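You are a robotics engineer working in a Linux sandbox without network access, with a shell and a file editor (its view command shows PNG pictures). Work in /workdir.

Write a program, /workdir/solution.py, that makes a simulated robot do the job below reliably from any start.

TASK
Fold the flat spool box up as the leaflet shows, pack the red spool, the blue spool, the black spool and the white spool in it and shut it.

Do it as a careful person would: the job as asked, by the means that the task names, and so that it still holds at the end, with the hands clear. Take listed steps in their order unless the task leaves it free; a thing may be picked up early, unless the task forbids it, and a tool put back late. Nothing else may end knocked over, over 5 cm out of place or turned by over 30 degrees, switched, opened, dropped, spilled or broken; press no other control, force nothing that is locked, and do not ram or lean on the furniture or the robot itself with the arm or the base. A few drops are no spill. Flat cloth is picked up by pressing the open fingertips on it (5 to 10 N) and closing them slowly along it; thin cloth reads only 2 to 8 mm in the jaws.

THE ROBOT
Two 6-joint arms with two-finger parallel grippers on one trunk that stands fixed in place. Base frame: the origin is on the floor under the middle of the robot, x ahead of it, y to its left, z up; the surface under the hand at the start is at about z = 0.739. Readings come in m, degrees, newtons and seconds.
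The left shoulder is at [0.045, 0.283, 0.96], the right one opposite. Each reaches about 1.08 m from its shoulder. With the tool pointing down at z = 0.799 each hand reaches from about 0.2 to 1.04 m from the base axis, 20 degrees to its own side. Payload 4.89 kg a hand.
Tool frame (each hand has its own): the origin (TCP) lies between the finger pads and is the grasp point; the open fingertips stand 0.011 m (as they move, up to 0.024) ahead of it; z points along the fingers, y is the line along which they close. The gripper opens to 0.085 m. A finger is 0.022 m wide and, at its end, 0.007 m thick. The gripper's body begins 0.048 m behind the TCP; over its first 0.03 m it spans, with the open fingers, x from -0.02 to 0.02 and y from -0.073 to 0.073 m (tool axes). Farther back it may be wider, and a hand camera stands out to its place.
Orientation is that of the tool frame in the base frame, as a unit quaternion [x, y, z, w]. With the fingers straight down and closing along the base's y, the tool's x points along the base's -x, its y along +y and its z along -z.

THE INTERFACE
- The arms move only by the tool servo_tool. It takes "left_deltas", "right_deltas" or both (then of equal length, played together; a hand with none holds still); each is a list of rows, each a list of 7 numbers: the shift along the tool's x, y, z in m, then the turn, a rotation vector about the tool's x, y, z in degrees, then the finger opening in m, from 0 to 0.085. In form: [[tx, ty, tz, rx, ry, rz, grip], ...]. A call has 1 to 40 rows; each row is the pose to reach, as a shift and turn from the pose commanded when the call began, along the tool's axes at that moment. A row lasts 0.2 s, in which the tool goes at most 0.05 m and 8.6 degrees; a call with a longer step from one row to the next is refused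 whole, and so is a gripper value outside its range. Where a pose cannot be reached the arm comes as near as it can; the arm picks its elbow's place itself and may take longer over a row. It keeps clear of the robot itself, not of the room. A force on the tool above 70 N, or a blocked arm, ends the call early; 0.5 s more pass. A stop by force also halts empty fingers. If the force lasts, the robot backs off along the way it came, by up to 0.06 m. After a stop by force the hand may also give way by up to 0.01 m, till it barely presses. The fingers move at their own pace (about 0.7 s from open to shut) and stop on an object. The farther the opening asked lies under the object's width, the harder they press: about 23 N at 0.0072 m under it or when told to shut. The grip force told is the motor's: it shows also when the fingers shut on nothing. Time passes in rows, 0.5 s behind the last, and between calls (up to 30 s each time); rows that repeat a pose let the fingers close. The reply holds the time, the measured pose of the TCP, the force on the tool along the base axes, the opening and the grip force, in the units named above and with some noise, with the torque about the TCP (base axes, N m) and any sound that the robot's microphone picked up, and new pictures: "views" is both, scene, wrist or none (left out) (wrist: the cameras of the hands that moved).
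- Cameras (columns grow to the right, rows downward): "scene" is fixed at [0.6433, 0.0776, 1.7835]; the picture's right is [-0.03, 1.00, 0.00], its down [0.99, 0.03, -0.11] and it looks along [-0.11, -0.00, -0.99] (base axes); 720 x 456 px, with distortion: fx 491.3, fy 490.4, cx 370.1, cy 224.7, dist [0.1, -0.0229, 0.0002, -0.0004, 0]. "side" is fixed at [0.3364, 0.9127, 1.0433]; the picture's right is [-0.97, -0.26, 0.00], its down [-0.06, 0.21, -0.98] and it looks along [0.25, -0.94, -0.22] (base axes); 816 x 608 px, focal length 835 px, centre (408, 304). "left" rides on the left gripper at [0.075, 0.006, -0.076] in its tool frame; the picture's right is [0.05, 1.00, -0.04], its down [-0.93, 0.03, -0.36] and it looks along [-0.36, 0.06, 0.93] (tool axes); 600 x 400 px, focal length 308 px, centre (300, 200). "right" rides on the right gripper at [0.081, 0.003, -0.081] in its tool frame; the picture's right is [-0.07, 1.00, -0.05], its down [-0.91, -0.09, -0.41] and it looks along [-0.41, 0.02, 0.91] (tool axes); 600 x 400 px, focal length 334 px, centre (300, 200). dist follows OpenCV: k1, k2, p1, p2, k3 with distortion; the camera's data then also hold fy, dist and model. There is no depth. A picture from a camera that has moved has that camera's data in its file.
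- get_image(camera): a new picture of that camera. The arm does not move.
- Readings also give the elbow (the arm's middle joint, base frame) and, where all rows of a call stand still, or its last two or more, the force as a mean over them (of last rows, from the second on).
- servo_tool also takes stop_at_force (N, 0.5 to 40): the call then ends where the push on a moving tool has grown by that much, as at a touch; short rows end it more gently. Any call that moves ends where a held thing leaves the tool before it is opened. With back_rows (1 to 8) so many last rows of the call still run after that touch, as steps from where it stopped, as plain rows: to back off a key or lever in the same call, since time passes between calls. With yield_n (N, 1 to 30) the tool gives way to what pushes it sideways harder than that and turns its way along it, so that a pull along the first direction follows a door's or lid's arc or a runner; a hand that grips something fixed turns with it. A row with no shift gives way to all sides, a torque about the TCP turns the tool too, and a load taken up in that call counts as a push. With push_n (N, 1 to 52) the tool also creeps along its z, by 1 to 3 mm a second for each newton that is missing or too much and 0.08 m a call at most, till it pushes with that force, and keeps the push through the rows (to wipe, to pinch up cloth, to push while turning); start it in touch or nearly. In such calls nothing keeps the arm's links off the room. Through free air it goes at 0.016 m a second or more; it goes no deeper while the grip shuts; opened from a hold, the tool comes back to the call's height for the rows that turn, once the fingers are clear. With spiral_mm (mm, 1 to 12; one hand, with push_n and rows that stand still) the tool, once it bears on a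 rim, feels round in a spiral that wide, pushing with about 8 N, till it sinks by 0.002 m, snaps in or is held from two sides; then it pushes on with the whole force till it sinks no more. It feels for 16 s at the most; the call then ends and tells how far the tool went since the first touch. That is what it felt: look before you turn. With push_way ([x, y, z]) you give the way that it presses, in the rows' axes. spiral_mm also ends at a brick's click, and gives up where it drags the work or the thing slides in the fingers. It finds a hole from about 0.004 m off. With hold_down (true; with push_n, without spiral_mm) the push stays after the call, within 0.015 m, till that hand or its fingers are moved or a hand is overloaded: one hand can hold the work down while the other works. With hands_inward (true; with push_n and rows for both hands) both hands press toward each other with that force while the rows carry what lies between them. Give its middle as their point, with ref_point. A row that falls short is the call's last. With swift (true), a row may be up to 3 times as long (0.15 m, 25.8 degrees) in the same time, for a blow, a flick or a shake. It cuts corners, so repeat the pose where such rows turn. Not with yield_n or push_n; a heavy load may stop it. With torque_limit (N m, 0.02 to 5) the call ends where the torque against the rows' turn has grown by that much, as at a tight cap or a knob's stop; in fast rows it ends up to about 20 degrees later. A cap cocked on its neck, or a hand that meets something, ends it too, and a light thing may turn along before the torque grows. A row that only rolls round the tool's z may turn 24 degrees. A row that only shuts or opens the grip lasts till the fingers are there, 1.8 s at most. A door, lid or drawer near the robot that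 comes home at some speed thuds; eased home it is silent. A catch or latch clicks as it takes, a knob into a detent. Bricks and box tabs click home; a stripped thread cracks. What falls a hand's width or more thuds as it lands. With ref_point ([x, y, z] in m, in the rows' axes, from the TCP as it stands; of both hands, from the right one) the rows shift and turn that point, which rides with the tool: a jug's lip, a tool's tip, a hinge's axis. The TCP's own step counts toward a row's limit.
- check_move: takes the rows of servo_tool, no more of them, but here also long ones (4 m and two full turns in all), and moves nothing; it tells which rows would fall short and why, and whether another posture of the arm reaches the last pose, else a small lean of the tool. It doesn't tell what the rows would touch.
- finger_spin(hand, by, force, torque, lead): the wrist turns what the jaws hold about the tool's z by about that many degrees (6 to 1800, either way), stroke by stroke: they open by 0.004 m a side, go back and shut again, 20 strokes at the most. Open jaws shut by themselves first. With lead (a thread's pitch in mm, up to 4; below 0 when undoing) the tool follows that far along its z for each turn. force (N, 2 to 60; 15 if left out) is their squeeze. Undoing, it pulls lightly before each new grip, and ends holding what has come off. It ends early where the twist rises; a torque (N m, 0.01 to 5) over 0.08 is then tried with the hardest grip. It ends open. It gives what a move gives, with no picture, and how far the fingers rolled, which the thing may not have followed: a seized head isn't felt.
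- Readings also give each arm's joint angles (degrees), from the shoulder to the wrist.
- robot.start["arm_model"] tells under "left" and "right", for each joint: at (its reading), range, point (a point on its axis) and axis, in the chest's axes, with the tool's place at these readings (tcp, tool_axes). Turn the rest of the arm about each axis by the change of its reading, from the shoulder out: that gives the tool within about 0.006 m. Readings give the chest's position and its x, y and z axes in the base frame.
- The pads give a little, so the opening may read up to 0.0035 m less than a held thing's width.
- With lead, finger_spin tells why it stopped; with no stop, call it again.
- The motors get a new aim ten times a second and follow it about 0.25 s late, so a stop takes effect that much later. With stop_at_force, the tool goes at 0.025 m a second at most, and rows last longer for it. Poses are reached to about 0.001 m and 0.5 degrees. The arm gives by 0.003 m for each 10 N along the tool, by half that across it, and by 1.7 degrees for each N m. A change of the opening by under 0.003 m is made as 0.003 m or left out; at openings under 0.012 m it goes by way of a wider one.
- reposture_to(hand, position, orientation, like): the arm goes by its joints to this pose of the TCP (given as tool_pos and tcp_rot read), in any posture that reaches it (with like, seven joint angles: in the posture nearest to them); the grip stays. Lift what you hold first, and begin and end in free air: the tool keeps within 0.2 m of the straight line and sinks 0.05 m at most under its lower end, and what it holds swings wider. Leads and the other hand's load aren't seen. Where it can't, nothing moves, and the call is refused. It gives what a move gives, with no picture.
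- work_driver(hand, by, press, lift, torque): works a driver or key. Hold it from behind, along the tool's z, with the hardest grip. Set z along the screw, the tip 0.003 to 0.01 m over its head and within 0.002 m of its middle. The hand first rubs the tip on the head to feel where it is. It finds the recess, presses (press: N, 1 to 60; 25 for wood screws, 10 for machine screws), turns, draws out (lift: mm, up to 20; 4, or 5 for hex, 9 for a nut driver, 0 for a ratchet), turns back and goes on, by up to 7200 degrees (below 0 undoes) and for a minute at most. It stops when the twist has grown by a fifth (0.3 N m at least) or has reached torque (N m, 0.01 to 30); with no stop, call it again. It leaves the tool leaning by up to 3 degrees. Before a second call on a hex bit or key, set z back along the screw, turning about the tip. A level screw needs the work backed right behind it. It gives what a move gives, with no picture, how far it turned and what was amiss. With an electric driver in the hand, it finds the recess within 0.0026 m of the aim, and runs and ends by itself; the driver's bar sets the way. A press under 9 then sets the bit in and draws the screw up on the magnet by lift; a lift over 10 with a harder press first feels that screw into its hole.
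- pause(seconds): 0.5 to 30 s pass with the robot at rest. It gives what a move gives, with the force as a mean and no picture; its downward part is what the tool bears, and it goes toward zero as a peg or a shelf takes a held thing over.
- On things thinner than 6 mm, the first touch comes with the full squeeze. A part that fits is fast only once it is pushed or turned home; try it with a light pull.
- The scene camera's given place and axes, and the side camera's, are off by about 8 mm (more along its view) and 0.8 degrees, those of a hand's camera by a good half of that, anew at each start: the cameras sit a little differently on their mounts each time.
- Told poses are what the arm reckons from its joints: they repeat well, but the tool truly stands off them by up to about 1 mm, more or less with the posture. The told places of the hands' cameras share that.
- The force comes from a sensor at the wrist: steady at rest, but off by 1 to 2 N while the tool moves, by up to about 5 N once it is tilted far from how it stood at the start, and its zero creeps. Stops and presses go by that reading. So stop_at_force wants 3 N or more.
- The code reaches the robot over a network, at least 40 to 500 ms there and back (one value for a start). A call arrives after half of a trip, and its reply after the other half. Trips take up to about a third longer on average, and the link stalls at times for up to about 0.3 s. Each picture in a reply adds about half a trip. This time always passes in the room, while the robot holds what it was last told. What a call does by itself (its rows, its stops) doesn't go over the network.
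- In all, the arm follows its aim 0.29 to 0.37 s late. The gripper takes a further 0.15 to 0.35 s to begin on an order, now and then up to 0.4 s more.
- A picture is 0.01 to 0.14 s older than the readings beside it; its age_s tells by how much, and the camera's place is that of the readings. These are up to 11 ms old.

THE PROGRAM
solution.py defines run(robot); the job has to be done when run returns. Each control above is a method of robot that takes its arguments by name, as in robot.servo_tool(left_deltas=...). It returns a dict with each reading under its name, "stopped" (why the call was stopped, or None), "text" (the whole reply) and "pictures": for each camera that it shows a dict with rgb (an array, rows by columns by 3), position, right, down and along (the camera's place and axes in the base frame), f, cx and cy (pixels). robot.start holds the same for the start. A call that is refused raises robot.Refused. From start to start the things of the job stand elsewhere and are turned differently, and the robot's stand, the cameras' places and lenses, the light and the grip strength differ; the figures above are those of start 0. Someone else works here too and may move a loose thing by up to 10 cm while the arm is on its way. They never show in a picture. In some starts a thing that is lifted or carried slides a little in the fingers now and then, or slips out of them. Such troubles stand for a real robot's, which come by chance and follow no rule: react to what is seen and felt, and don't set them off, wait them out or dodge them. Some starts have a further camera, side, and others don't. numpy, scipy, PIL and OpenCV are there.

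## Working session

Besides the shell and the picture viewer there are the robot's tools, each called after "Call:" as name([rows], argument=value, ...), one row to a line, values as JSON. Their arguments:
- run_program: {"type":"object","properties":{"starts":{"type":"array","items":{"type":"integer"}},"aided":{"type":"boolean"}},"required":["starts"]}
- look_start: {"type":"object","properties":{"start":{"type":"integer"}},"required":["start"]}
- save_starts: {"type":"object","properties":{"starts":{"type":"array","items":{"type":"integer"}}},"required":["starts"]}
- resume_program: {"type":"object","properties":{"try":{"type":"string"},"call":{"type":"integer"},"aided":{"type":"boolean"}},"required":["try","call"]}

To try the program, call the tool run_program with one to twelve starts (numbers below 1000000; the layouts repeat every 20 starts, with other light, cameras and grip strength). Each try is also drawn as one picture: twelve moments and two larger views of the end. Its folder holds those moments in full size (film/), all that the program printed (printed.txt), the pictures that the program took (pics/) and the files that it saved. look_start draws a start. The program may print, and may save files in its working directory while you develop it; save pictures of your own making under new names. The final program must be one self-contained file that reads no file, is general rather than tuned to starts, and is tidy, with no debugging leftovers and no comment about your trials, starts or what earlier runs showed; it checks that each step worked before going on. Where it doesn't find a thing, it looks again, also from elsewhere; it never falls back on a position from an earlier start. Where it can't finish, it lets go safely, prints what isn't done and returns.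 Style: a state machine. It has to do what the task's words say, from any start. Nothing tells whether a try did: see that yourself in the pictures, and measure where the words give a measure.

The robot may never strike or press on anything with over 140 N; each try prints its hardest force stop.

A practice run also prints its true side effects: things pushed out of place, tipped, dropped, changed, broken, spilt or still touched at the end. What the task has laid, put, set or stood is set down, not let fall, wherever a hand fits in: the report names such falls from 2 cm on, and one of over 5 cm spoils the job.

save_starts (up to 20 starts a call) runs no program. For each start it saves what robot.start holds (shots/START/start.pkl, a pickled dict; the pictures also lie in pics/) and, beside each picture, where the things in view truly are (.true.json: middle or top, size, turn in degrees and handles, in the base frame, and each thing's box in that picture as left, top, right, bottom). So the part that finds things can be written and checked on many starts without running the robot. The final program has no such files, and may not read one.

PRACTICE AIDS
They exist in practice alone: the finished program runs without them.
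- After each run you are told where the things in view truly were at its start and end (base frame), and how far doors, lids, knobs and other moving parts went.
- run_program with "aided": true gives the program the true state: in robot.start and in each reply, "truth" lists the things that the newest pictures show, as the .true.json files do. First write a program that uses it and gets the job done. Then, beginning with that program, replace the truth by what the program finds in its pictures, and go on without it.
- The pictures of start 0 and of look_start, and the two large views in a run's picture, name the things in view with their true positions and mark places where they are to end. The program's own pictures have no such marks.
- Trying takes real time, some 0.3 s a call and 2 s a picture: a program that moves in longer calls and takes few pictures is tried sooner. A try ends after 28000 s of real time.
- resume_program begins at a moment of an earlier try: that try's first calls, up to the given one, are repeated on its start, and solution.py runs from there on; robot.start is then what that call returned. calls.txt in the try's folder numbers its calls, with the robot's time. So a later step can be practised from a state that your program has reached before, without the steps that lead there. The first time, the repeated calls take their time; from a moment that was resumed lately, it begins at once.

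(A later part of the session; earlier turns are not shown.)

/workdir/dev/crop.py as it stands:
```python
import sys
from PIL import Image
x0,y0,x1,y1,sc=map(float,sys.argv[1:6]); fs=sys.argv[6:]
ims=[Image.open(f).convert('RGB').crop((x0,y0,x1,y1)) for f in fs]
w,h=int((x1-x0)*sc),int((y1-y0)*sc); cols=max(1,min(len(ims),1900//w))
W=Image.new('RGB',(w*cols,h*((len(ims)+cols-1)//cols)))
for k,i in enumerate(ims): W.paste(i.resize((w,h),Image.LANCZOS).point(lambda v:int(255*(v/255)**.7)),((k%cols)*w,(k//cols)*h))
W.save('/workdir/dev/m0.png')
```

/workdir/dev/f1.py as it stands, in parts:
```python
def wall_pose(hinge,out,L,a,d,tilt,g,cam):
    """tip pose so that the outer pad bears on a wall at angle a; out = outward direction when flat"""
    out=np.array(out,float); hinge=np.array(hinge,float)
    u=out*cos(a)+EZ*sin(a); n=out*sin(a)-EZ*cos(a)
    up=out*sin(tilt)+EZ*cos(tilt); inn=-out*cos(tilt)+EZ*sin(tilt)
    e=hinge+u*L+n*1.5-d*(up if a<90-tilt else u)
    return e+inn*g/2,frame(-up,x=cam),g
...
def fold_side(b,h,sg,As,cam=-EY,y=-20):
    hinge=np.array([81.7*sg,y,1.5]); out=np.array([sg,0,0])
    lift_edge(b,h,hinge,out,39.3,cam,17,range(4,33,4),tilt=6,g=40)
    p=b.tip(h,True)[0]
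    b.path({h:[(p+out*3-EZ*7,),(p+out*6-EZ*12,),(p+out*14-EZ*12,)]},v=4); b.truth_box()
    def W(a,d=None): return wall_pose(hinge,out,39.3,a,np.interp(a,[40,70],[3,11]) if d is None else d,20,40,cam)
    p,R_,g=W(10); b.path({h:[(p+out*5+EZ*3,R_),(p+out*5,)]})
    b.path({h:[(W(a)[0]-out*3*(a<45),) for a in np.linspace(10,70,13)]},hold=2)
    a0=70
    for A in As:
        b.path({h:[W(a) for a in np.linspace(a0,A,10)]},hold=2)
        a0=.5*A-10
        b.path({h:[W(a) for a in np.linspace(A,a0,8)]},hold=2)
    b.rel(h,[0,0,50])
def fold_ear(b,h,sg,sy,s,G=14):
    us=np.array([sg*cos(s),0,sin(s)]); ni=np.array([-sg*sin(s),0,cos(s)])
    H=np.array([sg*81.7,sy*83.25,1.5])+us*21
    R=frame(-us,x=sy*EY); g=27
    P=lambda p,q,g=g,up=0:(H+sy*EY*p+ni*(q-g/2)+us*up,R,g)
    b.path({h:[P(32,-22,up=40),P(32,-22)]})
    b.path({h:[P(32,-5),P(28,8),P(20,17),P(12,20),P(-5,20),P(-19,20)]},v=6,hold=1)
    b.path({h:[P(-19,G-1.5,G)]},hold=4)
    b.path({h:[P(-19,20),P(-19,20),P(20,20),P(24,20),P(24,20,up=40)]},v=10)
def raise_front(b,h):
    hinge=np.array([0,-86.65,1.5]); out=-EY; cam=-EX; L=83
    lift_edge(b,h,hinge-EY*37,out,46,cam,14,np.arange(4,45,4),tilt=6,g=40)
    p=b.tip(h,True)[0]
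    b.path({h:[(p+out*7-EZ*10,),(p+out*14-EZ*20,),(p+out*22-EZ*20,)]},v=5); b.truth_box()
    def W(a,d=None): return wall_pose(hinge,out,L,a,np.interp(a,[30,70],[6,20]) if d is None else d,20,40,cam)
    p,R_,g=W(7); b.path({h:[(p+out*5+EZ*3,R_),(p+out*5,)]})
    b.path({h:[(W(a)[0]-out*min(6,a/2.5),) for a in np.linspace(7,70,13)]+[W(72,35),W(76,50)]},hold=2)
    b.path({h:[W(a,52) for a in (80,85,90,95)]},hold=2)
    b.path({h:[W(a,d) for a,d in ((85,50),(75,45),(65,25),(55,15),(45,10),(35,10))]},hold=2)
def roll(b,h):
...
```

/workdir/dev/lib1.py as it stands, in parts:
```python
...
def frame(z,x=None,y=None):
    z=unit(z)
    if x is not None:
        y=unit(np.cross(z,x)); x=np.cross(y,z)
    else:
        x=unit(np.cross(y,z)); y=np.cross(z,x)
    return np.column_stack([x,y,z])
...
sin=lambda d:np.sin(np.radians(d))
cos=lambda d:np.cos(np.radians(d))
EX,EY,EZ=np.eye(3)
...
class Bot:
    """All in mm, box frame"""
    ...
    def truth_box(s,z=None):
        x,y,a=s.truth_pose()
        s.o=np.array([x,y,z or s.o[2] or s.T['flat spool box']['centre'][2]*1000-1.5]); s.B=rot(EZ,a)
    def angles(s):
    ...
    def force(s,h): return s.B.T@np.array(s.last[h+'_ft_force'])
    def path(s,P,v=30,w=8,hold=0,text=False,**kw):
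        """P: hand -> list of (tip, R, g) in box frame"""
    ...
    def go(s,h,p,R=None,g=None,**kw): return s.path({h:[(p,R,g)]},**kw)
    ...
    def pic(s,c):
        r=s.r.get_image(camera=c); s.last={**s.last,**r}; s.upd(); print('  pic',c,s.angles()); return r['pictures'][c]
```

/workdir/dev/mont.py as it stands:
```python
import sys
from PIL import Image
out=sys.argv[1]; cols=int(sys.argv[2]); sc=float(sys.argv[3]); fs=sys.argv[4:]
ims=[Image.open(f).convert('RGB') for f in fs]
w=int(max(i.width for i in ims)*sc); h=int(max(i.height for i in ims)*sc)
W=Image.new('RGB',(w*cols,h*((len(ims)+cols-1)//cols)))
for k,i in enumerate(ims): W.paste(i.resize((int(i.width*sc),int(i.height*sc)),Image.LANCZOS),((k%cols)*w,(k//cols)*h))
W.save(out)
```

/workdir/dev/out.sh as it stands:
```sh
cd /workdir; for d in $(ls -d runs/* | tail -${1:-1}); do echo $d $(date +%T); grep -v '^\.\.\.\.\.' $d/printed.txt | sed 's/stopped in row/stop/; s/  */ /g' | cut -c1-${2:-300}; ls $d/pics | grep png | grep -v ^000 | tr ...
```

```bash
cd /workdir && head -40 runs/010_start10/calls.txt | cut -c1-100; cat > dev/e3.py <<'EOF'
def run(robot):
    b=Bot(robot); b.pic('side'); b.truth_box(743.7); h='right'; b.quiet=True
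    fold_side(b,h,-1,())
    hinge=np.array([-81.7,-20,1.5]); out=-EX
    def W(a): return wall_pose(hinge,out,39.3,a,11,20,40,-EY)
    b.path({h:[(W(25)[0]+[-6,0,50],),(W(25)[0]+[-6,0,0],),W(40)]})
    def cyc(A,T,n=1):
        for k in range(n):
            b.path({h:[W(a) for a in np.linspace(45,A,8)]},hold=1)
            s=b.angles(); f0=b.force(h)
            if T: b.last=robot.pause(seconds=T)
            f1=b.force(h)
            b.path({h:[W(a) for a in np.linspace(A,45,6)]},hold=1)
            print(A,T,s,f0,f1,'->',b.angles())
    cyc(130,0); cyc(130,0,3); cyc(130,5); cyc(130,30); cyc(130,30)
    print('.'*3000)
EOF
cat dev/lib1.py dev/f1.py dev/e3.py > solution.py
```

```text
1 4.4 s servo_tool
2 6.7 s servo_tool
3 8.1 s servo_tool
4 10.1 s servo_tool
5 12.6 s servo_tool
6 14.1 s servo_tool
7 16.4 s servo_tool
8 18.8 s servo_tool
9 21.9 s servo_tool
10 23.3 s servo_tool
11 27.1 s servo_tool
12 30.3 s servo_tool
13 33.1 s servo_tool
14 34.3 s servo_tool
15 37.4 s servo_tool
16 39.0 s servo_tool
17 41.2 s servo_tool
18 43.6 s servo_tool
19 45.8 s servo_tool
20 47.2 s servo_tool
21 51.0 s servo_tool
22 54.2 s servo_tool
23 57.1 s servo_tool
24 58.3 s servo_tool
25 60.3 s servo_tool
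26 62.9 s servo_tool
27 67.3 s servo_tool
28 69.2 s servo_tool
29 72.2 s servo_tool
30 75.0 s servo_tool
31 79.4 s servo_tool
32 81.2 s servo_tool
33 84.3 s servo_tool
34 84.5 s get_image
35 88.5 s servo_tool
36 90.0 s servo_tool
37 92.2 s servo_tool
38 95.4 s servo_tool
39 98.2 s servo_tool
40 99.6 s servo_tool
```

Call:
resume_program(try="010_start10", call=4, aided=true)

```text
start 10: the program ran to its end; ended at 132 s after 27 calls; force stops 0; side effects: reel box is still touched; picture: runs/012_start10/film.png
truly, at the start (base frame, m): flat spool box middle [0.605, -0.076, 0.745], turned 4.0 degrees; red spool middle [0.582, 0.312, 0.755], turned -46.0 degrees; flat spool box inside top [0.605, -0.074, 0.747], turned 4.0 degrees; blue spool middle [0.504, -0.378, 0.755], turned -70.0 degrees; black spool middle [0.702, -0.356, 0.755], turned -160.0 degrees; white spool middle [0.849, 0.16, 0.755], turned -143.0 degrees; flat spool box inner wall middle [0.617, -0.227, 0.745], turned to 0.0 degrees (shut 90.0, open 0.0); flat spool box wall top middle [0.615, -0.205, 0.745], turned to 0.0 degrees (shut 90.0, open 0.0); flat spool box left lid wing middle [0.497, 0.126, 0.745], turned to 0.0 degrees (shut 90.0, open 0.0); flat spool box lid middle [0.589, 0.131, 0.745], turned to 0.0 degrees (shut 90.0, open 0.0); flat spool box left front ear middle [0.513, -0.191, 0.745], turned to 0.0 degrees (shut 90.0, open 0.0); flat spool box lid flap middle [0.582, 0.227, 0.745], turned to 0.0 degrees (shut 90.0, open 0.0); flat spool box front wall middle [0.614, -0.182, 0.745], turned to -0.0 degrees (shut 90.0, open 0.0); flat spool box back wall middle [0.597, 0.03, 0.745], turned to -0.0 degrees (shut 90.0, open 0.0); flat spool box left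 back ear middle [0.497, 0.021, 0.745], turned to 0.0 degrees (shut 90.0, open 0.0); flat spool box right lid wing middle [0.68, 0.14, 0.745], turned to 0.0 degrees (shut 90.0, open 0.0)
truly, at the end (base frame, m): flat spool box middle [0.609, -0.076, 0.745], turned 5.0 degrees; red spool middle [0.582, 0.312, 0.755], turned -46.0 degrees; flat spool box inside top [0.609, -0.075, 0.747], turned 5.0 degrees; blue spool middle [0.504, -0.378, 0.755], turned -70.0 degrees; black spool middle [0.702, -0.356, 0.755], turned -160.0 degrees; white spool middle [0.849, 0.16, 0.755], turned -143.0 degrees; flat spool box left side middle [0.523, -0.084, 0.765], turned to 75.8 degrees (shut 90.0, open 0.0); flat spool box back wall middle [0.6, 0.029, 0.746], turned to 0.0 degrees (shut 90.0, open 0.0); flat spool box left front ear middle [0.533, -0.191, 0.764], turned to 0.0 degrees (shut 90.0, open 0.0); flat spool box left back ear middle [0.514, 0.021, 0.764], turned to 0.0 degrees (shut 90.0, open 0.0); flat spool box right back ear middle [0.7, 0.037, 0.746], turned to 0.0 degrees (shut 90.0, open 0.0); flat spool box right side middle [0.71, -0.068, 0.746], turned to 0.0 degrees (shut 90.0, open 0.0); flat spool box front wall middle [0.618, -0.182, 0.746], turned to 0.0 degrees (shut 90.0, open 0.0); flat spool box lid middle [0.591, 0.13, 0.746], turned to -0.0 degrees (shut 90.0, open 0.0); flat spool box wall top middle [0.62, -0.205, 0.746], turned to -0.0 degrees (shut 90.0, open 0.0); flat spool box inner wall middle [0.622, -0.227, 0.746], turned to -0.0 degrees (shut 90.0, open 0.0)
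truly, parts that move: flat spool box inner wall turns from 90 (shut) to 0 (open) degrees: 0 at the start, 0 to 0 on the way, -0 at the end; flat spool box wall top turns from 90 (shut) to 0 (open) degrees: 0 at the start, 0 to 0 on the way, -0 at the end; flat spool box left lid wing turns from 90 (shut) to 0 (open) degrees: 0 at the start, 0 to 0 on the way, 0 at the end; flat spool box lid turns from 90 (shut) to 0 (open) degrees: 0 at the start, 0 to 0 on the way, -0 at the end; flat spool box left front ear turns from 90 (shut) to 0 (open) degrees: 0 at the start, 0 to 0 on the way, 0 at the end; flat spool box lid flap turns from 90 (shut) to 0 (open) degrees: 0 at the start, 0 to 0 on the way, 0 at the end; flat spool box front wall turns from 90 (shut) to 0 (open) degrees: -0 at the start, -0 to -0 on the way, 0 at the end; flat spool box back wall turns from 90 (shut) to 0 (open) degrees: -0 at the start, -0 to -0 on the way, 0 at the end
.............................................................................................................................................................................................................................................................................................................................................................................................................................................................................................................................................................................................................................................................................................................................................................................................................................................................................................................................................................................................................................................................................................................................................................................................................................................................................................................................................................................................................................................................................................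......................................................................................................................................................................................................................................................................................................................................................................................................................................................................................................................................................................................................................................................................................................................................................................................................................................................................................................................................................................................................................................................................................................
```

```bash
cd /workdir && bash dev/out.sh | cut -c1-200
```

```text
runs/012_start10 08:37:29
 pic side box 605.4,-76.0,4.4
130 0 ls=129 box 608.5,-76.1,4.9 [-6.3 0.1 0.8] [-6.3 0.1 0.8] -> ls=66
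130 0 ls=129 [-5.3 -0.3 -0.3] [-5.3 -0.3 -0.3] -> ls=70
130 0 ls=127 [-5.9 -0.5 -0.1] [-5.9 -0.5 -0.1] -> ls=72
130 0 ls=128 [-5.6 0.3 0.5] [-5.6 0.3 0.5] -> ls=73
130 5 ls=128 [-4.9 -1.4 0.5] [-4.8 -1.3 0.3] -> ls=76
130 30 ls=128 [-5.6 -0.4 -0.1] [-5.1 -0.6 0.2] -> ls=76
130 30 ls=128 [-5.4 0. 0. ] [-4.8 -0.3 0. ] -> ls=76 box 609.2,-76.3,5.0
006_side.png 31 131.4 s servo_tool
```

```bash
cd /workdir
python - <<'EOF'
s=open('/workdir/dev/f1.py').read()
s=s.replace("""np.linspace(a0,A,10)]},hold=2)
""","""np.linspace(a0,A,10)]},hold=2)
        b.last=b.r.pause(seconds=10); print('peak',b.angles(),b.force(h))
""")
open('/workdir/dev/f1.py','w').write(s)
EOF
cat > dev/e3.py <<'EOF'
def run(robot):
    b=Bot(robot); b.pic('side'); b.truth_box(743.7); h='right'; b.quiet=True
    fold_side(b,h,-1,(168,)); print(b.angles())
    fold_side(b,h,1,(168,)); print(b.angles())
    b.go('right',[0,-160,120],frame(-EZ,x=-EY)); b.pic('side'); b.truth_box()
    fold_ear(b,'right',1,-1,89)
    fold_ear(b,'right',-1,-1,89)
    b.pic('side')
    raise_front(b,'right')
    b.pic('side'); b.quiet=False
    roll(b,'right')
    b.pic('side');b.pic('right')
    print('.'*3000)
EOF
sed -i 's/P(32,-22,up=40),P(32,-22)/P(32,-24,up=40),P(32,-24)/' dev/f1.py
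cat dev/lib1.py dev/f1.py dev/e3.py > solution.py
```

```text
(no output)
```

Call:
resume_program(try="010_start10", call=4, aided=true)

```text
start 10: the program ran to its end; ended at 165 s after 67 calls; force stops 0; side effects: reel box is still touched; picture: runs/013_start10/film.png
truly, at the start (base frame, m): flat spool box middle [0.605, -0.076, 0.745], turned 4.0 degrees; red spool middle [0.582, 0.312, 0.755], turned -46.0 degrees; flat spool box inside top [0.605, -0.074, 0.747], turned 4.0 degrees; blue spool middle [0.504, -0.378, 0.755], turned -70.0 degrees; black spool middle [0.702, -0.356, 0.755], turned -160.0 degrees; white spool middle [0.849, 0.16, 0.755], turned -143.0 degrees; flat spool box inner wall middle [0.617, -0.227, 0.745], turned to 0.0 degrees (shut 90.0, open 0.0); flat spool box wall top middle [0.615, -0.205, 0.745], turned to 0.0 degrees (shut 90.0, open 0.0); flat spool box left lid wing middle [0.497, 0.126, 0.745], turned to 0.0 degrees (shut 90.0, open 0.0); flat spool box lid middle [0.589, 0.131, 0.745], turned to 0.0 degrees (shut 90.0, open 0.0); flat spool box left front ear middle [0.513, -0.191, 0.745], turned to 0.0 degrees (shut 90.0, open 0.0); flat spool box lid flap middle [0.582, 0.227, 0.745], turned to 0.0 degrees (shut 90.0, open 0.0); flat spool box front wall middle [0.614, -0.182, 0.745], turned to -0.0 degrees (shut 90.0, open 0.0); flat spool box back wall middle [0.597, 0.03, 0.745], turned to -0.0 degrees (shut 90.0, open 0.0); flat spool box left back ear middle [0.497, 0.021, 0.745], turned to 0.0 degrees (shut 90.0, open 0.0); flat spool box right lid wing middle [0.68, 0.14, 0.745], turned to 0.0 degrees (shut 90.0, open 0.0)
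truly, at the end (base frame, m): flat spool box middle [0.603, -0.072, 0.745], turned 0.0 degrees; red spool middle [0.582, 0.312, 0.755], turned -46.0 degrees; flat spool box inside top [0.603, -0.071, 0.747], turned 0.0 degrees; blue spool middle [0.504, -0.378, 0.755], turned -70.0 degrees; black spool middle [0.702, -0.356, 0.755], turned -160.0 degrees; white spool middle [0.849, 0.16, 0.755], turned -143.0 degrees; flat spool box back wall middle [0.602, 0.034, 0.746], turned to 0.3 degrees (shut 90.0, open 0.0); flat spool box inner wall middle [0.604, -0.198, 0.783], turned to 1.4 degrees (shut 90.0, open 0.0); flat spool box wall top middle [0.604, -0.197, 0.761], turned to 68.7 degrees (shut 90.0, open 0.0); flat spool box front wall middle [0.604, -0.178, 0.751], turned to 17.5 degrees (shut 90.0, open 0.0); flat spool box left back ear middle [0.508, 0.028, 0.765], turned to -38.3 degrees (shut 90.0, open 0.0); flat spool box right back ear middle [0.697, 0.029, 0.765], turned to -38.0 degrees (shut 90.0, open 0.0); flat spool box left side middle [0.522, -0.073, 0.765], turned to 91.2 degrees (shut 90.0, open 0.0); flat spool box right side middle [0.684, -0.072, 0.765], turned to 92.7 degrees (shut 90.0, open 0.0); flat spool box left front ear middle [0.515, -0.179, 0.765], turned to -18.2 degrees (shut 90.0, open 0.0); flat spool box right front ear middle [0.695, -0.177, 0.765], turned to -27.0 degrees (shut 90.0, open 0.0)
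truly, parts that move: flat spool box inner wall turns from 90 (shut) to 0 (open) degrees: 0 at the start, 0 to 14.8 on the way, 1.4 at the end; flat spool box wall top turns from 90 (shut) to 0 (open) degrees: 0 at the start, 0 to 128.3 on the way, 68.7 at the end; flat spool box left lid wing turns from 90 (shut) to 0 (open) degrees: 0 at the start, 0 to 0 on the way, -0 at the end; flat spool box lid turns from 90 (shut) to 0 (open) degrees: 0 at the start, -0.3 to 0 on the way, -0.3 at the end; flat spool box left front ear turns from 90 (shut) to 0 (open) degrees: 0 at the start, -69 to 0 on the way, -18.2 at the end; flat spool box lid flap turns from 90 (shut) to 0 (open) degrees: 0 at the start, 0 to 0 on the way, 0 at the end; flat spool box front wall turns from 90 (shut) to 0 (open) degrees: -0 at the start, -0 to 25.8 on the way, 17.5 at the end; flat spool box back wall turns from 90 (shut) to 0 (open) degrees: -0 at the start, -0 to 0.3 on the way, 0.3 at the end
...............................................................................................................................................................................................................................................................................................................................................................................................................................................................................................................................................................................................................................................................................................................................................................................................................................................................................................................................................................................................................................................................................................................................................................................................................................................................................................................................................................................................................................................................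....................................................................................................................................................................................................................................................................................................................................................................................................................................................................................................................................................................................................................................................................................................................................................................................................................................................................................................................................................................................................................................................................................................................................
```

```bash
cd /workdir && bash dev/out.sh | cut -c1-200
```

```text
runs/013_start10 08:42:37
 pic side box 605.4,-76.0,4.4
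peak lbe=-69 lfe=-69 ls=158 box 608.6,-76.1,4.9 [-5.4 -0.9 8.2]
lbe=-38 lfe=-38 ls=94
peak rbe=-69 rfe=-69 rs=158 box 607.3,-76.7,4.3 [ 5.2 -0.3 10.9]
rbe=-38 rfe=-38 rs=94
 pic side 
 pic side lfe=-10 box 602.4,-71.5,0.3
 pic side fw=18 iw=2 lfe=-18 ls=91 rfe=-27 wt=69
131.6 r [ -0.1 -136.1 90.3] F[ 1. 1.3 -0.1] g39.5 
133.5 r [ -0.4 -187.1 41.9] F[-0.1 0.8 0.5] g33.6 
136.3 r [ -0.5 -114.9 70.5] F[-0.6 0.1 -0.2] g33.6 
138.3 r [ -0.3 -97.5 73.5] F[ 0.5 0.5 -0.2] g33.6 box 602.6,-72.0,0.2
140.1 r [ -0.1 -87.7 67.5] F[-0.2 -0.1 -0.3] g33.6 
141.9 r [ -0.3 -79.5 59. ] F[0.1 0.4 0.3] g33.6 
143.6 r [ -0.5 -76. 50.7] F[0. 0.3 0.5] g33.6 
145.2 r [ -0.3 -73.6 42.5] F[-0.1 0.7 0.6] g33.6 
146.6 r [ -0.1 -74.1 35.2] F[-0.4 0.3 0.9] g33.6 
148.0 r [ -0.1 -74. 28.3] F[-0.2 0.5 0.6] g33.6 
149.4 r [ 0. -73.6 20.9] F[-0.2 0.6 0.4] g33.6 
150.8 r [ -0.1 -74.2 14.6] F[-0.4 0.3 0.5] g33.6 
 pic side 
153.2 r [ -0.2 -73.1 13.7] F[ 0. 0.2 -0.2] g25.6 
154.8 r [ -0.7 -75.9 14.2] F[0. 0.4 0.2] g19.6 
156.4 r [ -0.2 -78.9 14.7] F[ 0. 0.5 -0.1] g14.8 
158.1 r [ -0.4 -80.6 14.4] F[-0.2 0.7 0. ] g11.6 box 603.2,-72.4,0.1
159.7 r [ 0.2 -81.4 13.9] F[0. 0.6 0.2] g5.5 
161.3 r [ -0.1 -81.4 10.1] F[-0.2 0.3 0.6] g5.5 
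162.9 r [ -0.3 -81.1 12.3] F[0.1 0.7 0.2] g29.6 
164.1 r [ -0.6 -81. 72.2] F[-0.4 0.4 -0.2] g29.6 
 pic side 
 pic right 
006_side.png 039_side.png 051_side.png 064_side.png 080_side.png 090_side.png 091_right.png 71 164.6 s get_image
```

```bash
cd /workdir && sed -i 's/P(32,-24,up=40),P(32,-24)/P(22,-46,up=40),P(22,-46)/; s/\[P(32,-5),P(28,8)/[P(28,-15),P(30,-5),P(28,8)/' dev/f1.py && sed -i 's/(168,)/(160,)/' dev/e3.py && cat dev/lib1.py dev/f1.py dev/e3.py > solution.py
```

```text
(no output)
```

Call:
resume_program(try="010_start10", call=4, aided=true)

```text
start 10: the program ran to its end; ended at 166 s after 67 calls; force stops 0; side effects: reel box is still touched; picture: runs/014_start10/film.png
truly, at the start (base frame, m): flat spool box middle [0.605, -0.076, 0.745], turned 4.0 degrees; red spool middle [0.582, 0.312, 0.755], turned -46.0 degrees; flat spool box inside top [0.605, -0.074, 0.747], turned 4.0 degrees; blue spool middle [0.504, -0.378, 0.755], turned -70.0 degrees; black spool middle [0.702, -0.356, 0.755], turned -160.0 degrees; white spool middle [0.849, 0.16, 0.755], turned -143.0 degrees; flat spool box inner wall middle [0.617, -0.227, 0.745], turned to 0.0 degrees (shut 90.0, open 0.0); flat spool box wall top middle [0.615, -0.205, 0.745], turned to 0.0 degrees (shut 90.0, open 0.0); flat spool box left lid wing middle [0.497, 0.126, 0.745], turned to 0.0 degrees (shut 90.0, open 0.0); flat spool box lid middle [0.589, 0.131, 0.745], turned to 0.0 degrees (shut 90.0, open 0.0); flat spool box left front ear middle [0.513, -0.191, 0.745], turned to 0.0 degrees (shut 90.0, open 0.0); flat spool box lid flap middle [0.582, 0.227, 0.745], turned to 0.0 degrees (shut 90.0, open 0.0); flat spool box front wall middle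 [0.614, -0.182, 0.745], turned to -0.0 degrees (shut 90.0, open 0.0); flat spool box back wall middle [0.597, 0.03, 0.745], turned to -0.0 degrees (shut 90.0, open 0.0); flat spool box left back ear middle [0.497, 0.021, 0.745], turned to 0.0 degrees (shut 90.0, open 0.0); flat spool box right lid wing middle [0.68, 0.14, 0.745], turned to 0.0 degrees (shut 90.0, open 0.0)
truly, at the end (base frame, m): flat spool box middle [0.61, -0.074, 0.745], turned 7.0 degrees; red spool middle [0.582, 0.312, 0.755], turned -46.0 degrees; flat spool box inside top [0.61, -0.072, 0.747], turned 7.0 degrees; blue spool middle [0.504, -0.378, 0.755], turned -70.0 degrees; black spool middle [0.702, -0.356, 0.755], turned -160.0 degrees; white spool middle [0.849, 0.16, 0.755], turned -143.0 degrees; flat spool box back wall middle [0.597, 0.032, 0.746], turned to 0.0 degrees (shut 90.0, open 0.0); flat spool box left front ear middle [0.559, -0.163, 0.77], turned to 91.1 degrees (shut 90.0, open 0.0); flat spool box front wall middle [0.623, -0.179, 0.746], turned to 0.9 degrees (shut 90.0, open 0.0); flat spool box right back ear middle [0.688, 0.042, 0.763], turned to -13.9 degrees (shut 90.0, open 0.0); flat spool box left back ear middle [0.505, 0.018, 0.763], turned to -18.3 degrees (shut 90.0, open 0.0); flat spool box wall top middle [0.626, -0.202, 0.746], turned to -1.4 degrees (shut 90.0, open 0.0); flat spool box right side middle [0.696, -0.063, 0.765], turned to 75.2 degrees (shut 90.0, open 0.0); flat spool box left side middle [0.525, -0.084, 0.765], turned to 77.9 degrees (shut 90.0, open 0.0); flat spool box inner wall middle [0.629, -0.224, 0.75], turned to 11.0 degrees (shut 90.0, open 0.0); flat spool box right front ear middle [0.708, -0.17, 0.765], turned to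 2.9 degrees (shut 90.0, open 0.0)
truly, parts that move: flat spool box inner wall turns from 90 (shut) to 0 (open) degrees: 0 at the start, 0 to 11 on the way, 11 at the end; flat spool box wall top turns from 90 (shut) to 0 (open) degrees: 0 at the start, -1.4 to 0.3 on the way, -1.4 at the end; flat spool box left lid wing turns from 90 (shut) to 0 (open) degrees: 0 at the start, 0 to 0 on the way, -0 at the end; flat spool box lid turns from 90 (shut) to 0 (open) degrees: 0 at the start, 0 to 0 on the way, -0 at the end; flat spool box left front ear turns from 90 (shut) to 0 (open) degrees: 0 at the start, -37.8 to 168.1 on the way, 91.1 at the end; flat spool box lid flap turns from 90 (shut) to 0 (open) degrees: 0 at the start, 0 to 0 on the way, 0 at the end; flat spool box front wall turns from 90 (shut) to 0 (open) degrees: -0 at the start, -0 to 0.9 on the way, 0.9 at the end; flat spool box back wall turns from 90 (shut) to 0 (open) degrees: -0 at the start, -0 to -0 on the way, 0 at the end
...................................................................................................................................................................................................................................................................................................................................................................................................................................................................................................................................................................................................................................................................................................................................................................................................................................................................................................................................................................................................................................................................................................................................................................................................................................................................................................................................................................................................................................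................................................................................................................................................................................................................................................................................................................................................................................................................................................................................................................................................................................................................................................................................................................................................................................................................................................................................................................................................................................................................................................................................................................................................................
```

```bash
cd /workdir && bash dev/out.sh | cut -c1-200
```

```text
runs/014_start10 08:47:40
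 pic side box 605.4,-76.0,4.4
peak lbe=-38 lfe=-38 ls=149 box 608.6,-76.1,4.9 [-7.1 -1.1 9.3]
lbe=-18 lfe=-18 ls=88
peak rbe=-30 rfe=-30 rs=147 box 607.0,-76.7,4.5 [ 7.1 1. 12.8]
rbe=-14 rfe=-14 rs=87
 pic side 
 pic side iw=1 lfe=91 ls=78 box 609.9,-72.9,7.2
 pic side iw=11 rfe=3 rs=75 wt=-1
133.0 r [ -0. -136.3 90.4] F[0.6 0.9 0.1] g39.5 
134.8 r [ -0. -186.6 42. ] F[-0.8 0.4 0.3] g33.6 
137.7 r [ -0.3 -114.1 70.5] F[-0.3 0.2 0.5] g33.6 
139.7 r [ -0.1 -98. 73.5] F[-0.1 0. 0.1] g33.6 
141.5 r [ -0.3 -87. 68.1] F[-0.1 0.6 0.1] g33.6 
143.3 r [ 0.1 -78.9 59.1] F[-0.2 0.7 0.5] g33.6 
144.9 r [ -0.1 -75.8 51. ] F[0.1 0.5 0.6] g33.6 
146.6 r [ -0.2 -73.4 41.8] F[-0.4 0.6 0.4] g33.6 
148.0 r [ 0. -73.2 35.1] F[-0.2 0.6 0.7] g33.6 
149.4 r [ 0.2 -73.2 28.2] F[-0.1 0.5 0.7] g33.6 box 610.0,-73.5,7.3
150.8 r [ -0. -73.5 21.2] F[-0.1 0.6 0.3] g33.6 
152.2 r [ 0.4 -73.5 14.4] F[0.3 0.7 0.2] g33.6 
 pic side 
154.2 r [ -0.2 -72.5 13.8] F[0.1 0.5 0.2] g25.6 
155.8 r [ 0.2 -75.7 14.3] F[ 0. 0.4 -0.2] g19.6 
157.4 r [ -0.1 -78.5 14.3] F[-0.1 0.4 0. ] g14.8 
159.0 r [ -0.3 -79.5 14.1] F[-0.3 0.5 0.1] g11.6 
160.6 r [ 0.4 -80.6 13.7] F[-0.4 0.7 0.3] g5.5 
162.3 r [ -0.5 -81.5 10.1] F[-0.4 0.5 -0.4] g5.5 
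163.9 r [ -0.3 -81. 11.6] F[ 0. 0.3 -0.1] g30.4 
165.1 r [ -0.6 -81. 72.1] F[-0.6 0.4 0.1] g30.4 
 pic side 
 pic right 
006_side.png 039_side.png 051_side.png 064_side.png 080_side.png 090_side.png 091_right.png 71 165.6 s get_image
```

```bash
cd /workdir && sed -n 24,42p runs/014_start10/calls.txt | tr '\n' ';'; ls runs/014_start10/film; python dev/crop.py 100 250 600 500 1.9 runs/014_start10/pics/039_side.png runs/014_start10/pics/051_side.png
```

```text
24 65.3 s servo_tool;25 76.0 s pause;26 78.8 s servo_tool;27 80.0 s servo_tool;28 82.0 s servo_tool;29 82.2 s get_image;30 84.7 s servo_tool;31 90.2 s servo_tool;32 92.0 s servo_tool;33 95.0 s servo_tool;34 97.8 s servo_tool;35 103.2 s servo_tool;36 105.0 s servo_tool;37 108.1 s servo_tool;38 108.3 s get_image;39 112.2 s servo_tool;40 113.7 s servo_tool;41 115.9 s servo_tool;42 118.9 s servo_tool;00_0s.png
01_13s.png
02_27s.png
03_48s.png
04_62s.png
05_82s.png
06_90s.png
07_103s.png
08_119s.png
09_135s.png
10_152s.png
11_166s.png
```

View /workdir/dev/m0.png

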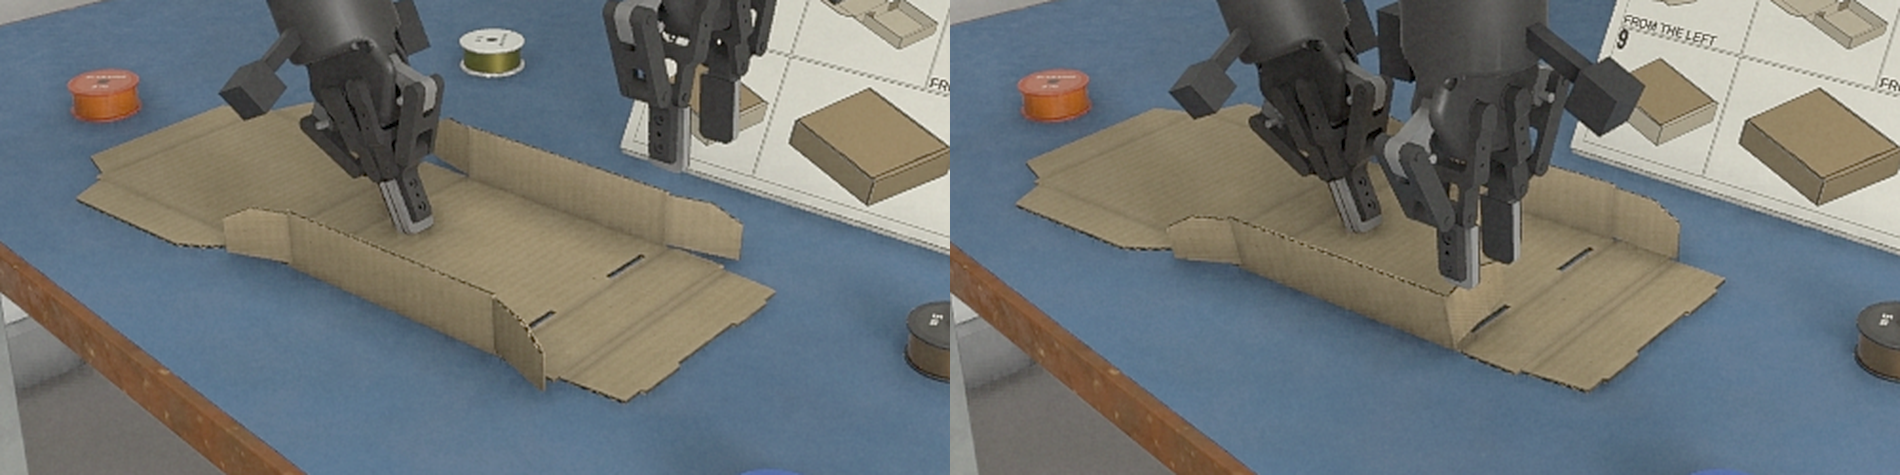

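```bash
cd /workdir && cat > dev/e3.py <<'EOF'
def run(robot):
    b=Bot(robot); b.pic('side'); b.truth_box(743.7); h='right'
    sg,sy,s,G=1,-1,89,14
    us=np.array([sg*cos(s),0,sin(s)]); ni=np.array([-sg*sin(s),0,cos(s)])
    H=np.array([sg*81.7,sy*83.25,1.5])+us*21
    R=frame(-us,x=sy*EY); g=27
    P=lambda p,q,g=g,up=0:(H+sy*EY*p+ni*(q-g/2)+us*up,R,g)
    b.path({h:[P(22,-46,up=40),P(22,-46)]})
    for q in [(28,-15),(30,-5),(28,8),(20,17),(12,20),(-5,20)]:
        b.path({h:[P(*q)]},v=6,hold=1,views='both')
    print('.'*3000)
EOF
cat dev/lib1.py dev/f1.py dev/e3.py > solution.py
```

```text
(no output)
```

Call:
resume_program(try="014_start10", call=29, aided=true)

```text
start 10: the program ran to its end; ended at 97 s after 8 calls; force stops 0; side effects: reel box is still touched; reel box right side is still touched; picture: runs/015_start10/film.png
truly, at the start (base frame, m): flat spool box middle [0.605, -0.076, 0.745], turned 4.0 degrees; red spool middle [0.582, 0.312, 0.755], turned -46.0 degrees; flat spool box inside top [0.605, -0.074, 0.747], turned 4.0 degrees; blue spool middle [0.504, -0.378, 0.755], turned -70.0 degrees; black spool middle [0.702, -0.356, 0.755], turned -160.0 degrees; white spool middle [0.849, 0.16, 0.755], turned -143.0 degrees; flat spool box inner wall middle [0.617, -0.227, 0.745], turned to 0.0 degrees (shut 90.0, open 0.0); flat spool box wall top middle [0.615, -0.205, 0.745], turned to 0.0 degrees (shut 90.0, open 0.0); flat spool box left lid wing middle [0.497, 0.126, 0.745], turned to 0.0 degrees (shut 90.0, open 0.0); flat spool box lid middle [0.589, 0.131, 0.745], turned to 0.0 degrees (shut 90.0, open 0.0); flat spool box left front ear middle [0.513, -0.191, 0.745], turned to 0.0 degrees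 (shut 90.0, open 0.0); flat spool box lid flap middle [0.582, 0.227, 0.745], turned to 0.0 degrees (shut 90.0, open 0.0); flat spool box front wall middle [0.614, -0.182, 0.745], turned to -0.0 degrees (shut 90.0, open 0.0); flat spool box back wall middle [0.597, 0.03, 0.745], turned to -0.0 degrees (shut 90.0, open 0.0); flat spool box left back ear middle [0.497, 0.021, 0.745], turned to 0.0 degrees (shut 90.0, open 0.0); flat spool box right lid wing middle [0.68, 0.14, 0.745], turned to 0.0 degrees (shut 90.0, open 0.0)
truly, at the end (base frame, m): flat spool box middle [0.607, -0.077, 0.746], turned 4.0 degrees; red spool middle [0.582, 0.312, 0.755], turned -46.0 degrees; flat spool box inside top [0.607, -0.075, 0.747], turned 4.0 degrees; blue spool middle [0.504, -0.378, 0.755], turned -70.0 degrees; black spool middle [0.702, -0.356, 0.755], turned -160.0 degrees; white spool middle [0.849, 0.16, 0.755], turned -143.0 degrees; flat spool box right front ear middle [0.685, -0.177, 0.764], turned to 21.2 degrees (shut 90.0, open 0.0); flat spool box back wall middle [0.599, 0.029, 0.745], turned to 0.0 degrees (shut 90.0, open 0.0); flat spool box right side middle [0.686, -0.071, 0.765], turned to 96.6 degrees (shut 90.0, open 0.0); flat spool box right back ear middle [0.683, 0.034, 0.765], turned to -13.9 degrees (shut 90.0, open 0.0); flat spool box front wall middle [0.615, -0.183, 0.746], turned to -0.2 degrees (shut 90.0, open 0.0); flat spool box left back ear middle [0.51, 0.021, 0.765], turned to -18.4 degrees (shut 90.0, open 0.0); flat spool box wall top middle [0.617, -0.205, 0.745], turned to 0.1 degrees (shut 90.0, open 0.0); flat spool box left side middle [0.525, -0.083, 0.765], turned to 88.2 degrees (shut 90.0, open 0.0); flat spool box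 inner wall middle [0.618, -0.228, 0.746], turned to 1.4 degrees (shut 90.0, open 0.0); flat spool box lid middle [0.591, 0.13, 0.746], turned to -0.0 degrees (shut 90.0, open 0.0)
truly, parts that move: flat spool box inner wall turns from 90 (shut) to 0 (open) degrees: 0 at the start, 0 to 2.7 on the way, 1.4 at the end; flat spool box wall top turns from 90 (shut) to 0 (open) degrees: 0 at the start, 0 to 3.2 on the way, 0.1 at the end; flat spool box left lid wing turns from 90 (shut) to 0 (open) degrees: 0 at the start, 0 to 0 on the way, -0 at the end; flat spool box lid turns from 90 (shut) to 0 (open) degrees: 0 at the start, 0 to 0 on the way, -0 at the end; flat spool box left front ear turns from 90 (shut) to 0 (open) degrees: 0 at the start, -37.8 to 0 on the way, -18.4 at the end; flat spool box lid flap turns from 90 (shut) to 0 (open) degrees: 0 at the start, 0 to 0 on the way, 0 at the end; flat spool box front wall turns from 90 (shut) to 0 (open) degrees: -0 at the start, -7 to -0 on the way, -0.2 at the end; flat spool box back wall turns from 90 (shut) to 0 (open) degrees: -0 at the start, -0 to 1.4 on the way, 0 at the end
.....................................................................................................................................................................................................................................................................................................................................................................................................................................................................................................................................................................................................................................................................................................................................................................................................................................................................................................................................................................................................................................................................................................................................................................................................................................................................................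..............................................................................................................................................................................................................................................................................................................................................................................................................................................................................................................................................................................................................................................................................................................................................................................................................................................................................................................................................................................................................................................................................................................................................................................................................................................................................................................
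```

```bash
cd /workdir && bash dev/out.sh | cut -c1-200; python dev/mont.py dev/m0.png 3 0.9 runs/015*/pics/*right.png
```

```text
runs/015_start10 08:51:15
 pic side lbe=-18 lfe=-18 ls=88 rbe=-14 rs=87 box 607.0,-76.7,4.5
85.1 r [ 141.5 -104.3 21.1] F[0.5 0.7 0.5] g26.8 rfe=-14
87.3 r [ 111.1 -111.2 22. ] F[0.9 0.2 0.2] g26.8 rfe=-0
88.9 r [ 101.2 -112.8 22.1] F[1.7 0.6 0. ] g26.8 rfe=16 rs=94
90.7 r [ 89. -112.3 23.1] F[ 4.7 -2.6 -0.1] g27.2 fw=-2 rfe=22 rs=101 wt=1
92.6 r [ 81. -105.5 23.4] F[ 4.7 -6.6 1.1] g28.9 bw=1 fw=-7 iw=3 rs=110 wt=3 box 606.9,-76.6,4.3 t1
94.4 r [ 77.8 -97.6 23.9] F[ 5.9 -4.7 1.6] g30.0 
96.2 r [ 77.6 -78.9 23.8] F[ 2.5 -2. 2.6] g30.8 bw=0 fw=-0 iw=1 rs=97 wt=0 box 606.9,-76.7,4.3
040_side.png 041_side.png 043_right.png 043_scene.png 044_right.png 044_scene.png 045_right.png 045_scene.png 046_right.png 046_scene.png 047_right.png 047_scene.png 048_right.png 048_scene.png 37 96.
```

View /workdir/dev/m0.png

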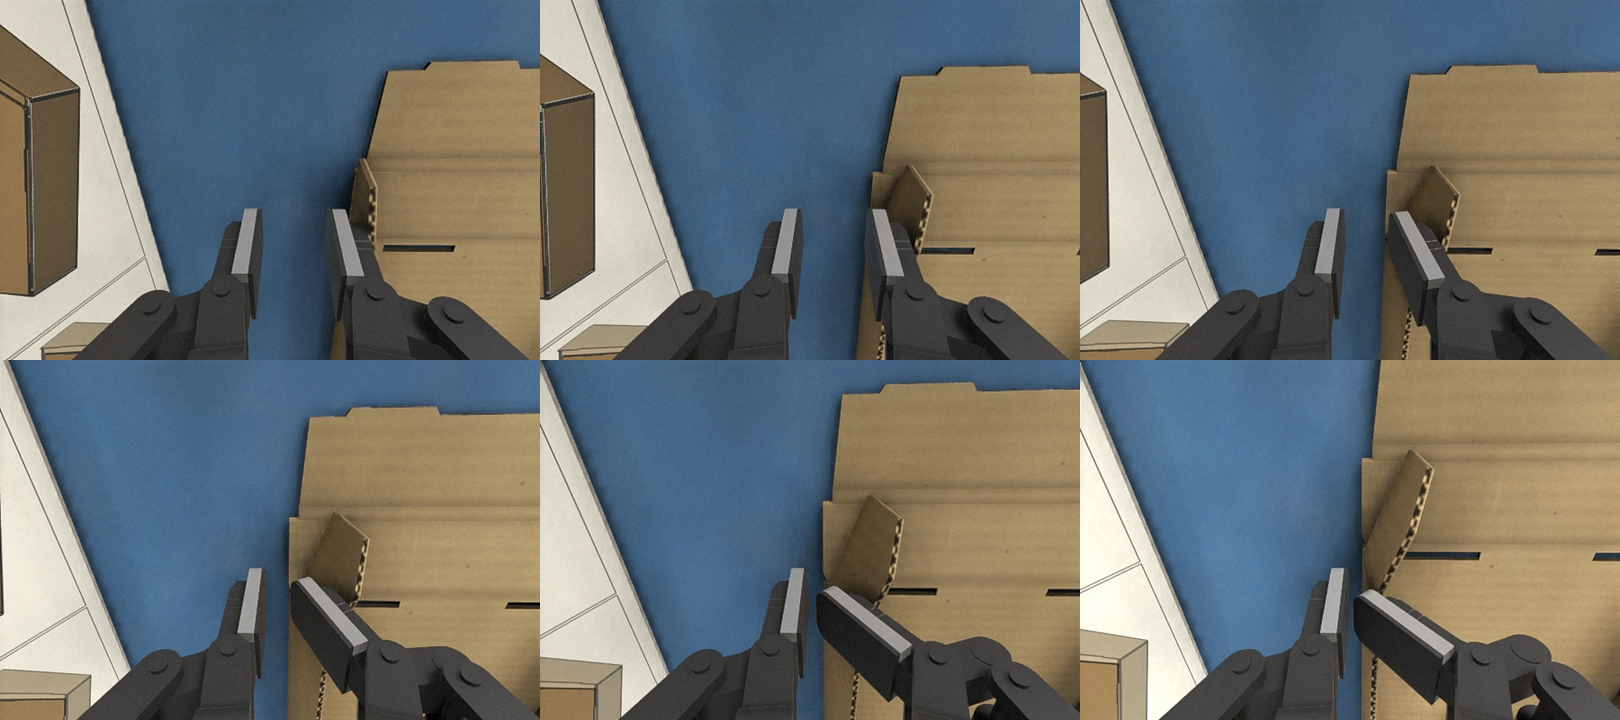

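```bash
cd /workdir
python - <<'EOF'
s=open('/workdir/dev/f1.py').read()
a=s.index('def fold_ear'); b=s.index('def raise_front')
s=s[:a]+'''def fold_ear(b,h,sg,sy,A=147):
    H=np.array([sg*81.7,sy*83.25,13])
    def P(a,up=0,r=27):
        u=sy*EY*cos(a)-sg*EX*sin(a); n=-sy*EY*sin(a)-sg*EX*cos(a)
        return H+u*r-n*(1.5+11*abs(n[0])+7*abs(n[1]))+EZ*up,frame(-EZ+n*.12,x=-EX),0
    b.path({h:[P(-50,50),P(-50)]})
    b.path({h:[P(a) for a in np.linspace(-50,A,16)]},hold=1)
    b.last=b.r.pause(seconds=8); print('peak',b.angles(),b.force(h))
    b.path({h:[P(a) for a in np.linspace(A,70,7)]+[P(70,50)]})
'''+s[b:]
open('/workdir/dev/f1.py','w').write(s)
EOF
cat > dev/e3.py <<'EOF'
def run(robot):
    b=Bot(robot); b.pic('side'); b.truth_box(743.7); h='right'
    b.go('right',[0,-160,120],frame(-EZ,x=-EX),0)
    fold_ear(b,'right',1,-1)
    fold_ear(b,'right',-1,-1)
    b.pic('side'); b.quiet=True
    raise_front(b,'right')
    b.pic('side'); b.quiet=False
    roll(b,'right')
    b.pic('side');b.pic('right')
    print('.'*3000)
EOF
cat dev/lib1.py dev/f1.py dev/e3.py > solution.py
```

```text
(no output)
```

Call:
resume_program(try="014_start10", call=29, aided=true)

```text
start 10: the program ran to its end; ended at 180 s after 44 calls; force stops 0; side effects: reel box is still touched; picture: runs/016_start10/film.png
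truly, at the start (base frame, m): flat spool box middle [0.605, -0.076, 0.745], turned 4.0 degrees; red spool middle [0.582, 0.312, 0.755], turned -46.0 degrees; flat spool box inside top [0.605, -0.074, 0.747], turned 4.0 degrees; blue spool middle [0.504, -0.378, 0.755], turned -70.0 degrees; black spool middle [0.702, -0.356, 0.755], turned -160.0 degrees; white spool middle [0.849, 0.16, 0.755], turned -143.0 degrees; flat spool box inner wall middle [0.617, -0.227, 0.745], turned to 0.0 degrees (shut 90.0, open 0.0); flat spool box wall top middle [0.615, -0.205, 0.745], turned to 0.0 degrees (shut 90.0, open 0.0); flat spool box left lid wing middle [0.497, 0.126, 0.745], turned to 0.0 degrees (shut 90.0, open 0.0); flat spool box lid middle [0.589, 0.131, 0.745], turned to 0.0 degrees (shut 90.0, open 0.0); flat spool box left front ear middle [0.513, -0.191, 0.745], turned to 0.0 degrees (shut 90.0, open 0.0); flat spool box lid flap middle [0.582, 0.227, 0.745], turned to 0.0 degrees (shut 90.0, open 0.0); flat spool box front wall middle [0.614, -0.182, 0.745], turned to -0.0 degrees (shut 90.0, open 0.0); flat spool box back wall middle [0.597, 0.03, 0.745], turned to -0.0 degrees (shut 90.0, open 0.0); flat spool box left back ear middle [0.497, 0.021, 0.745], turned to 0.0 degrees (shut 90.0, open 0.0); flat spool box right lid wing middle [0.68, 0.14, 0.745], turned to 0.0 degrees (shut 90.0, open 0.0)
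truly, at the end (base frame, m): flat spool box middle [0.608, -0.077, 0.745], turned 4.0 degrees; red spool middle [0.582, 0.312, 0.755], turned -46.0 degrees; flat spool box inside top [0.608, -0.075, 0.747], turned 4.0 degrees; blue spool middle [0.504, -0.378, 0.755], turned -70.0 degrees; black spool middle [0.702, -0.356, 0.755], turned -160.0 degrees; white spool middle [0.849, 0.16, 0.755], turned -143.0 degrees; flat spool box back wall middle [0.6, 0.029, 0.745], turned to 0.0 degrees (shut 90.0, open 0.0); flat spool box inner wall middle [0.615, -0.169, 0.794], turned to 35.8 degrees (shut 90.0, open 0.0); flat spool box wall top middle [0.616, -0.185, 0.78], turned to 56.8 degrees (shut 90.0, open 0.0); flat spool box front wall middle [0.615, -0.175, 0.761], turned to 52.5 degrees (shut 90.0, open 0.0); flat spool box left front ear middle [0.556, -0.166, 0.766], turned to 85.7 degrees (shut 90.0, open 0.0); flat spool box right front ear middle [0.672, -0.157, 0.766], turned to 85.5 degrees (shut 90.0, open 0.0); flat spool box right back ear middle [0.687, 0.035, 0.765], turned to -13.9 degrees (shut 90.0, open 0.0); flat spool box left back ear middle [0.511, 0.021, 0.765], turned to -18.3 degrees (shut 90.0, open 0.0); flat spool box left side middle [0.526, -0.083, 0.765], turned to 88.4 degrees (shut 90.0, open 0.0); flat spool box right side middle [0.69, -0.07, 0.765], turned to 87.4 degrees (shut 90.0, open 0.0)
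truly, parts that move: flat spool box inner wall turns from 90 (shut) to 0 (open) degrees: 0 at the start, 0 to 66.2 on the way, 35.8 at the end; flat spool box wall top turns from 90 (shut) to 0 (open) degrees: 0 at the start, 0 to 98.5 on the way, 56.8 at the end; flat spool box left lid wing turns from 90 (shut) to 0 (open) degrees: 0 at the start, 0 to 0 on the way, 0 at the end; flat spool box lid turns from 90 (shut) to 0 (open) degrees: 0 at the start, 0 to 0 on the way, -0 at the end; flat spool box left front ear turns from 90 (shut) to 0 (open) degrees: 0 at the start, -18.4 to 143.6 on the way, 85.7 at the end; flat spool box lid flap turns from 90 (shut) to 0 (open) degrees: 0 at the start, 0 to 0 on the way, 0 at the end; flat spool box front wall turns from 90 (shut) to 0 (open) degrees: -0 at the start, -0 to 91.2 on the way, 52.5 at the end; flat spool box back wall turns from 90 (shut) to 0 (open) degrees: -0 at the start, -0 to -0 on the way, 0 at the end
...................................................................................................................................................................................................................................................................................................................................................................................................................................................................................................................................................................................................................................................................................................................................................................................................................................................................................................................................................................................................................................................................................................................................................................................................................................................................................................................................................................................................................................................................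................................................................................................................................................................................................................................................................................................................................................................................................................................................................................................................................................................................................................................................................................................................................................................................................................................................................................................................................................................................................................................................................................................................................
```

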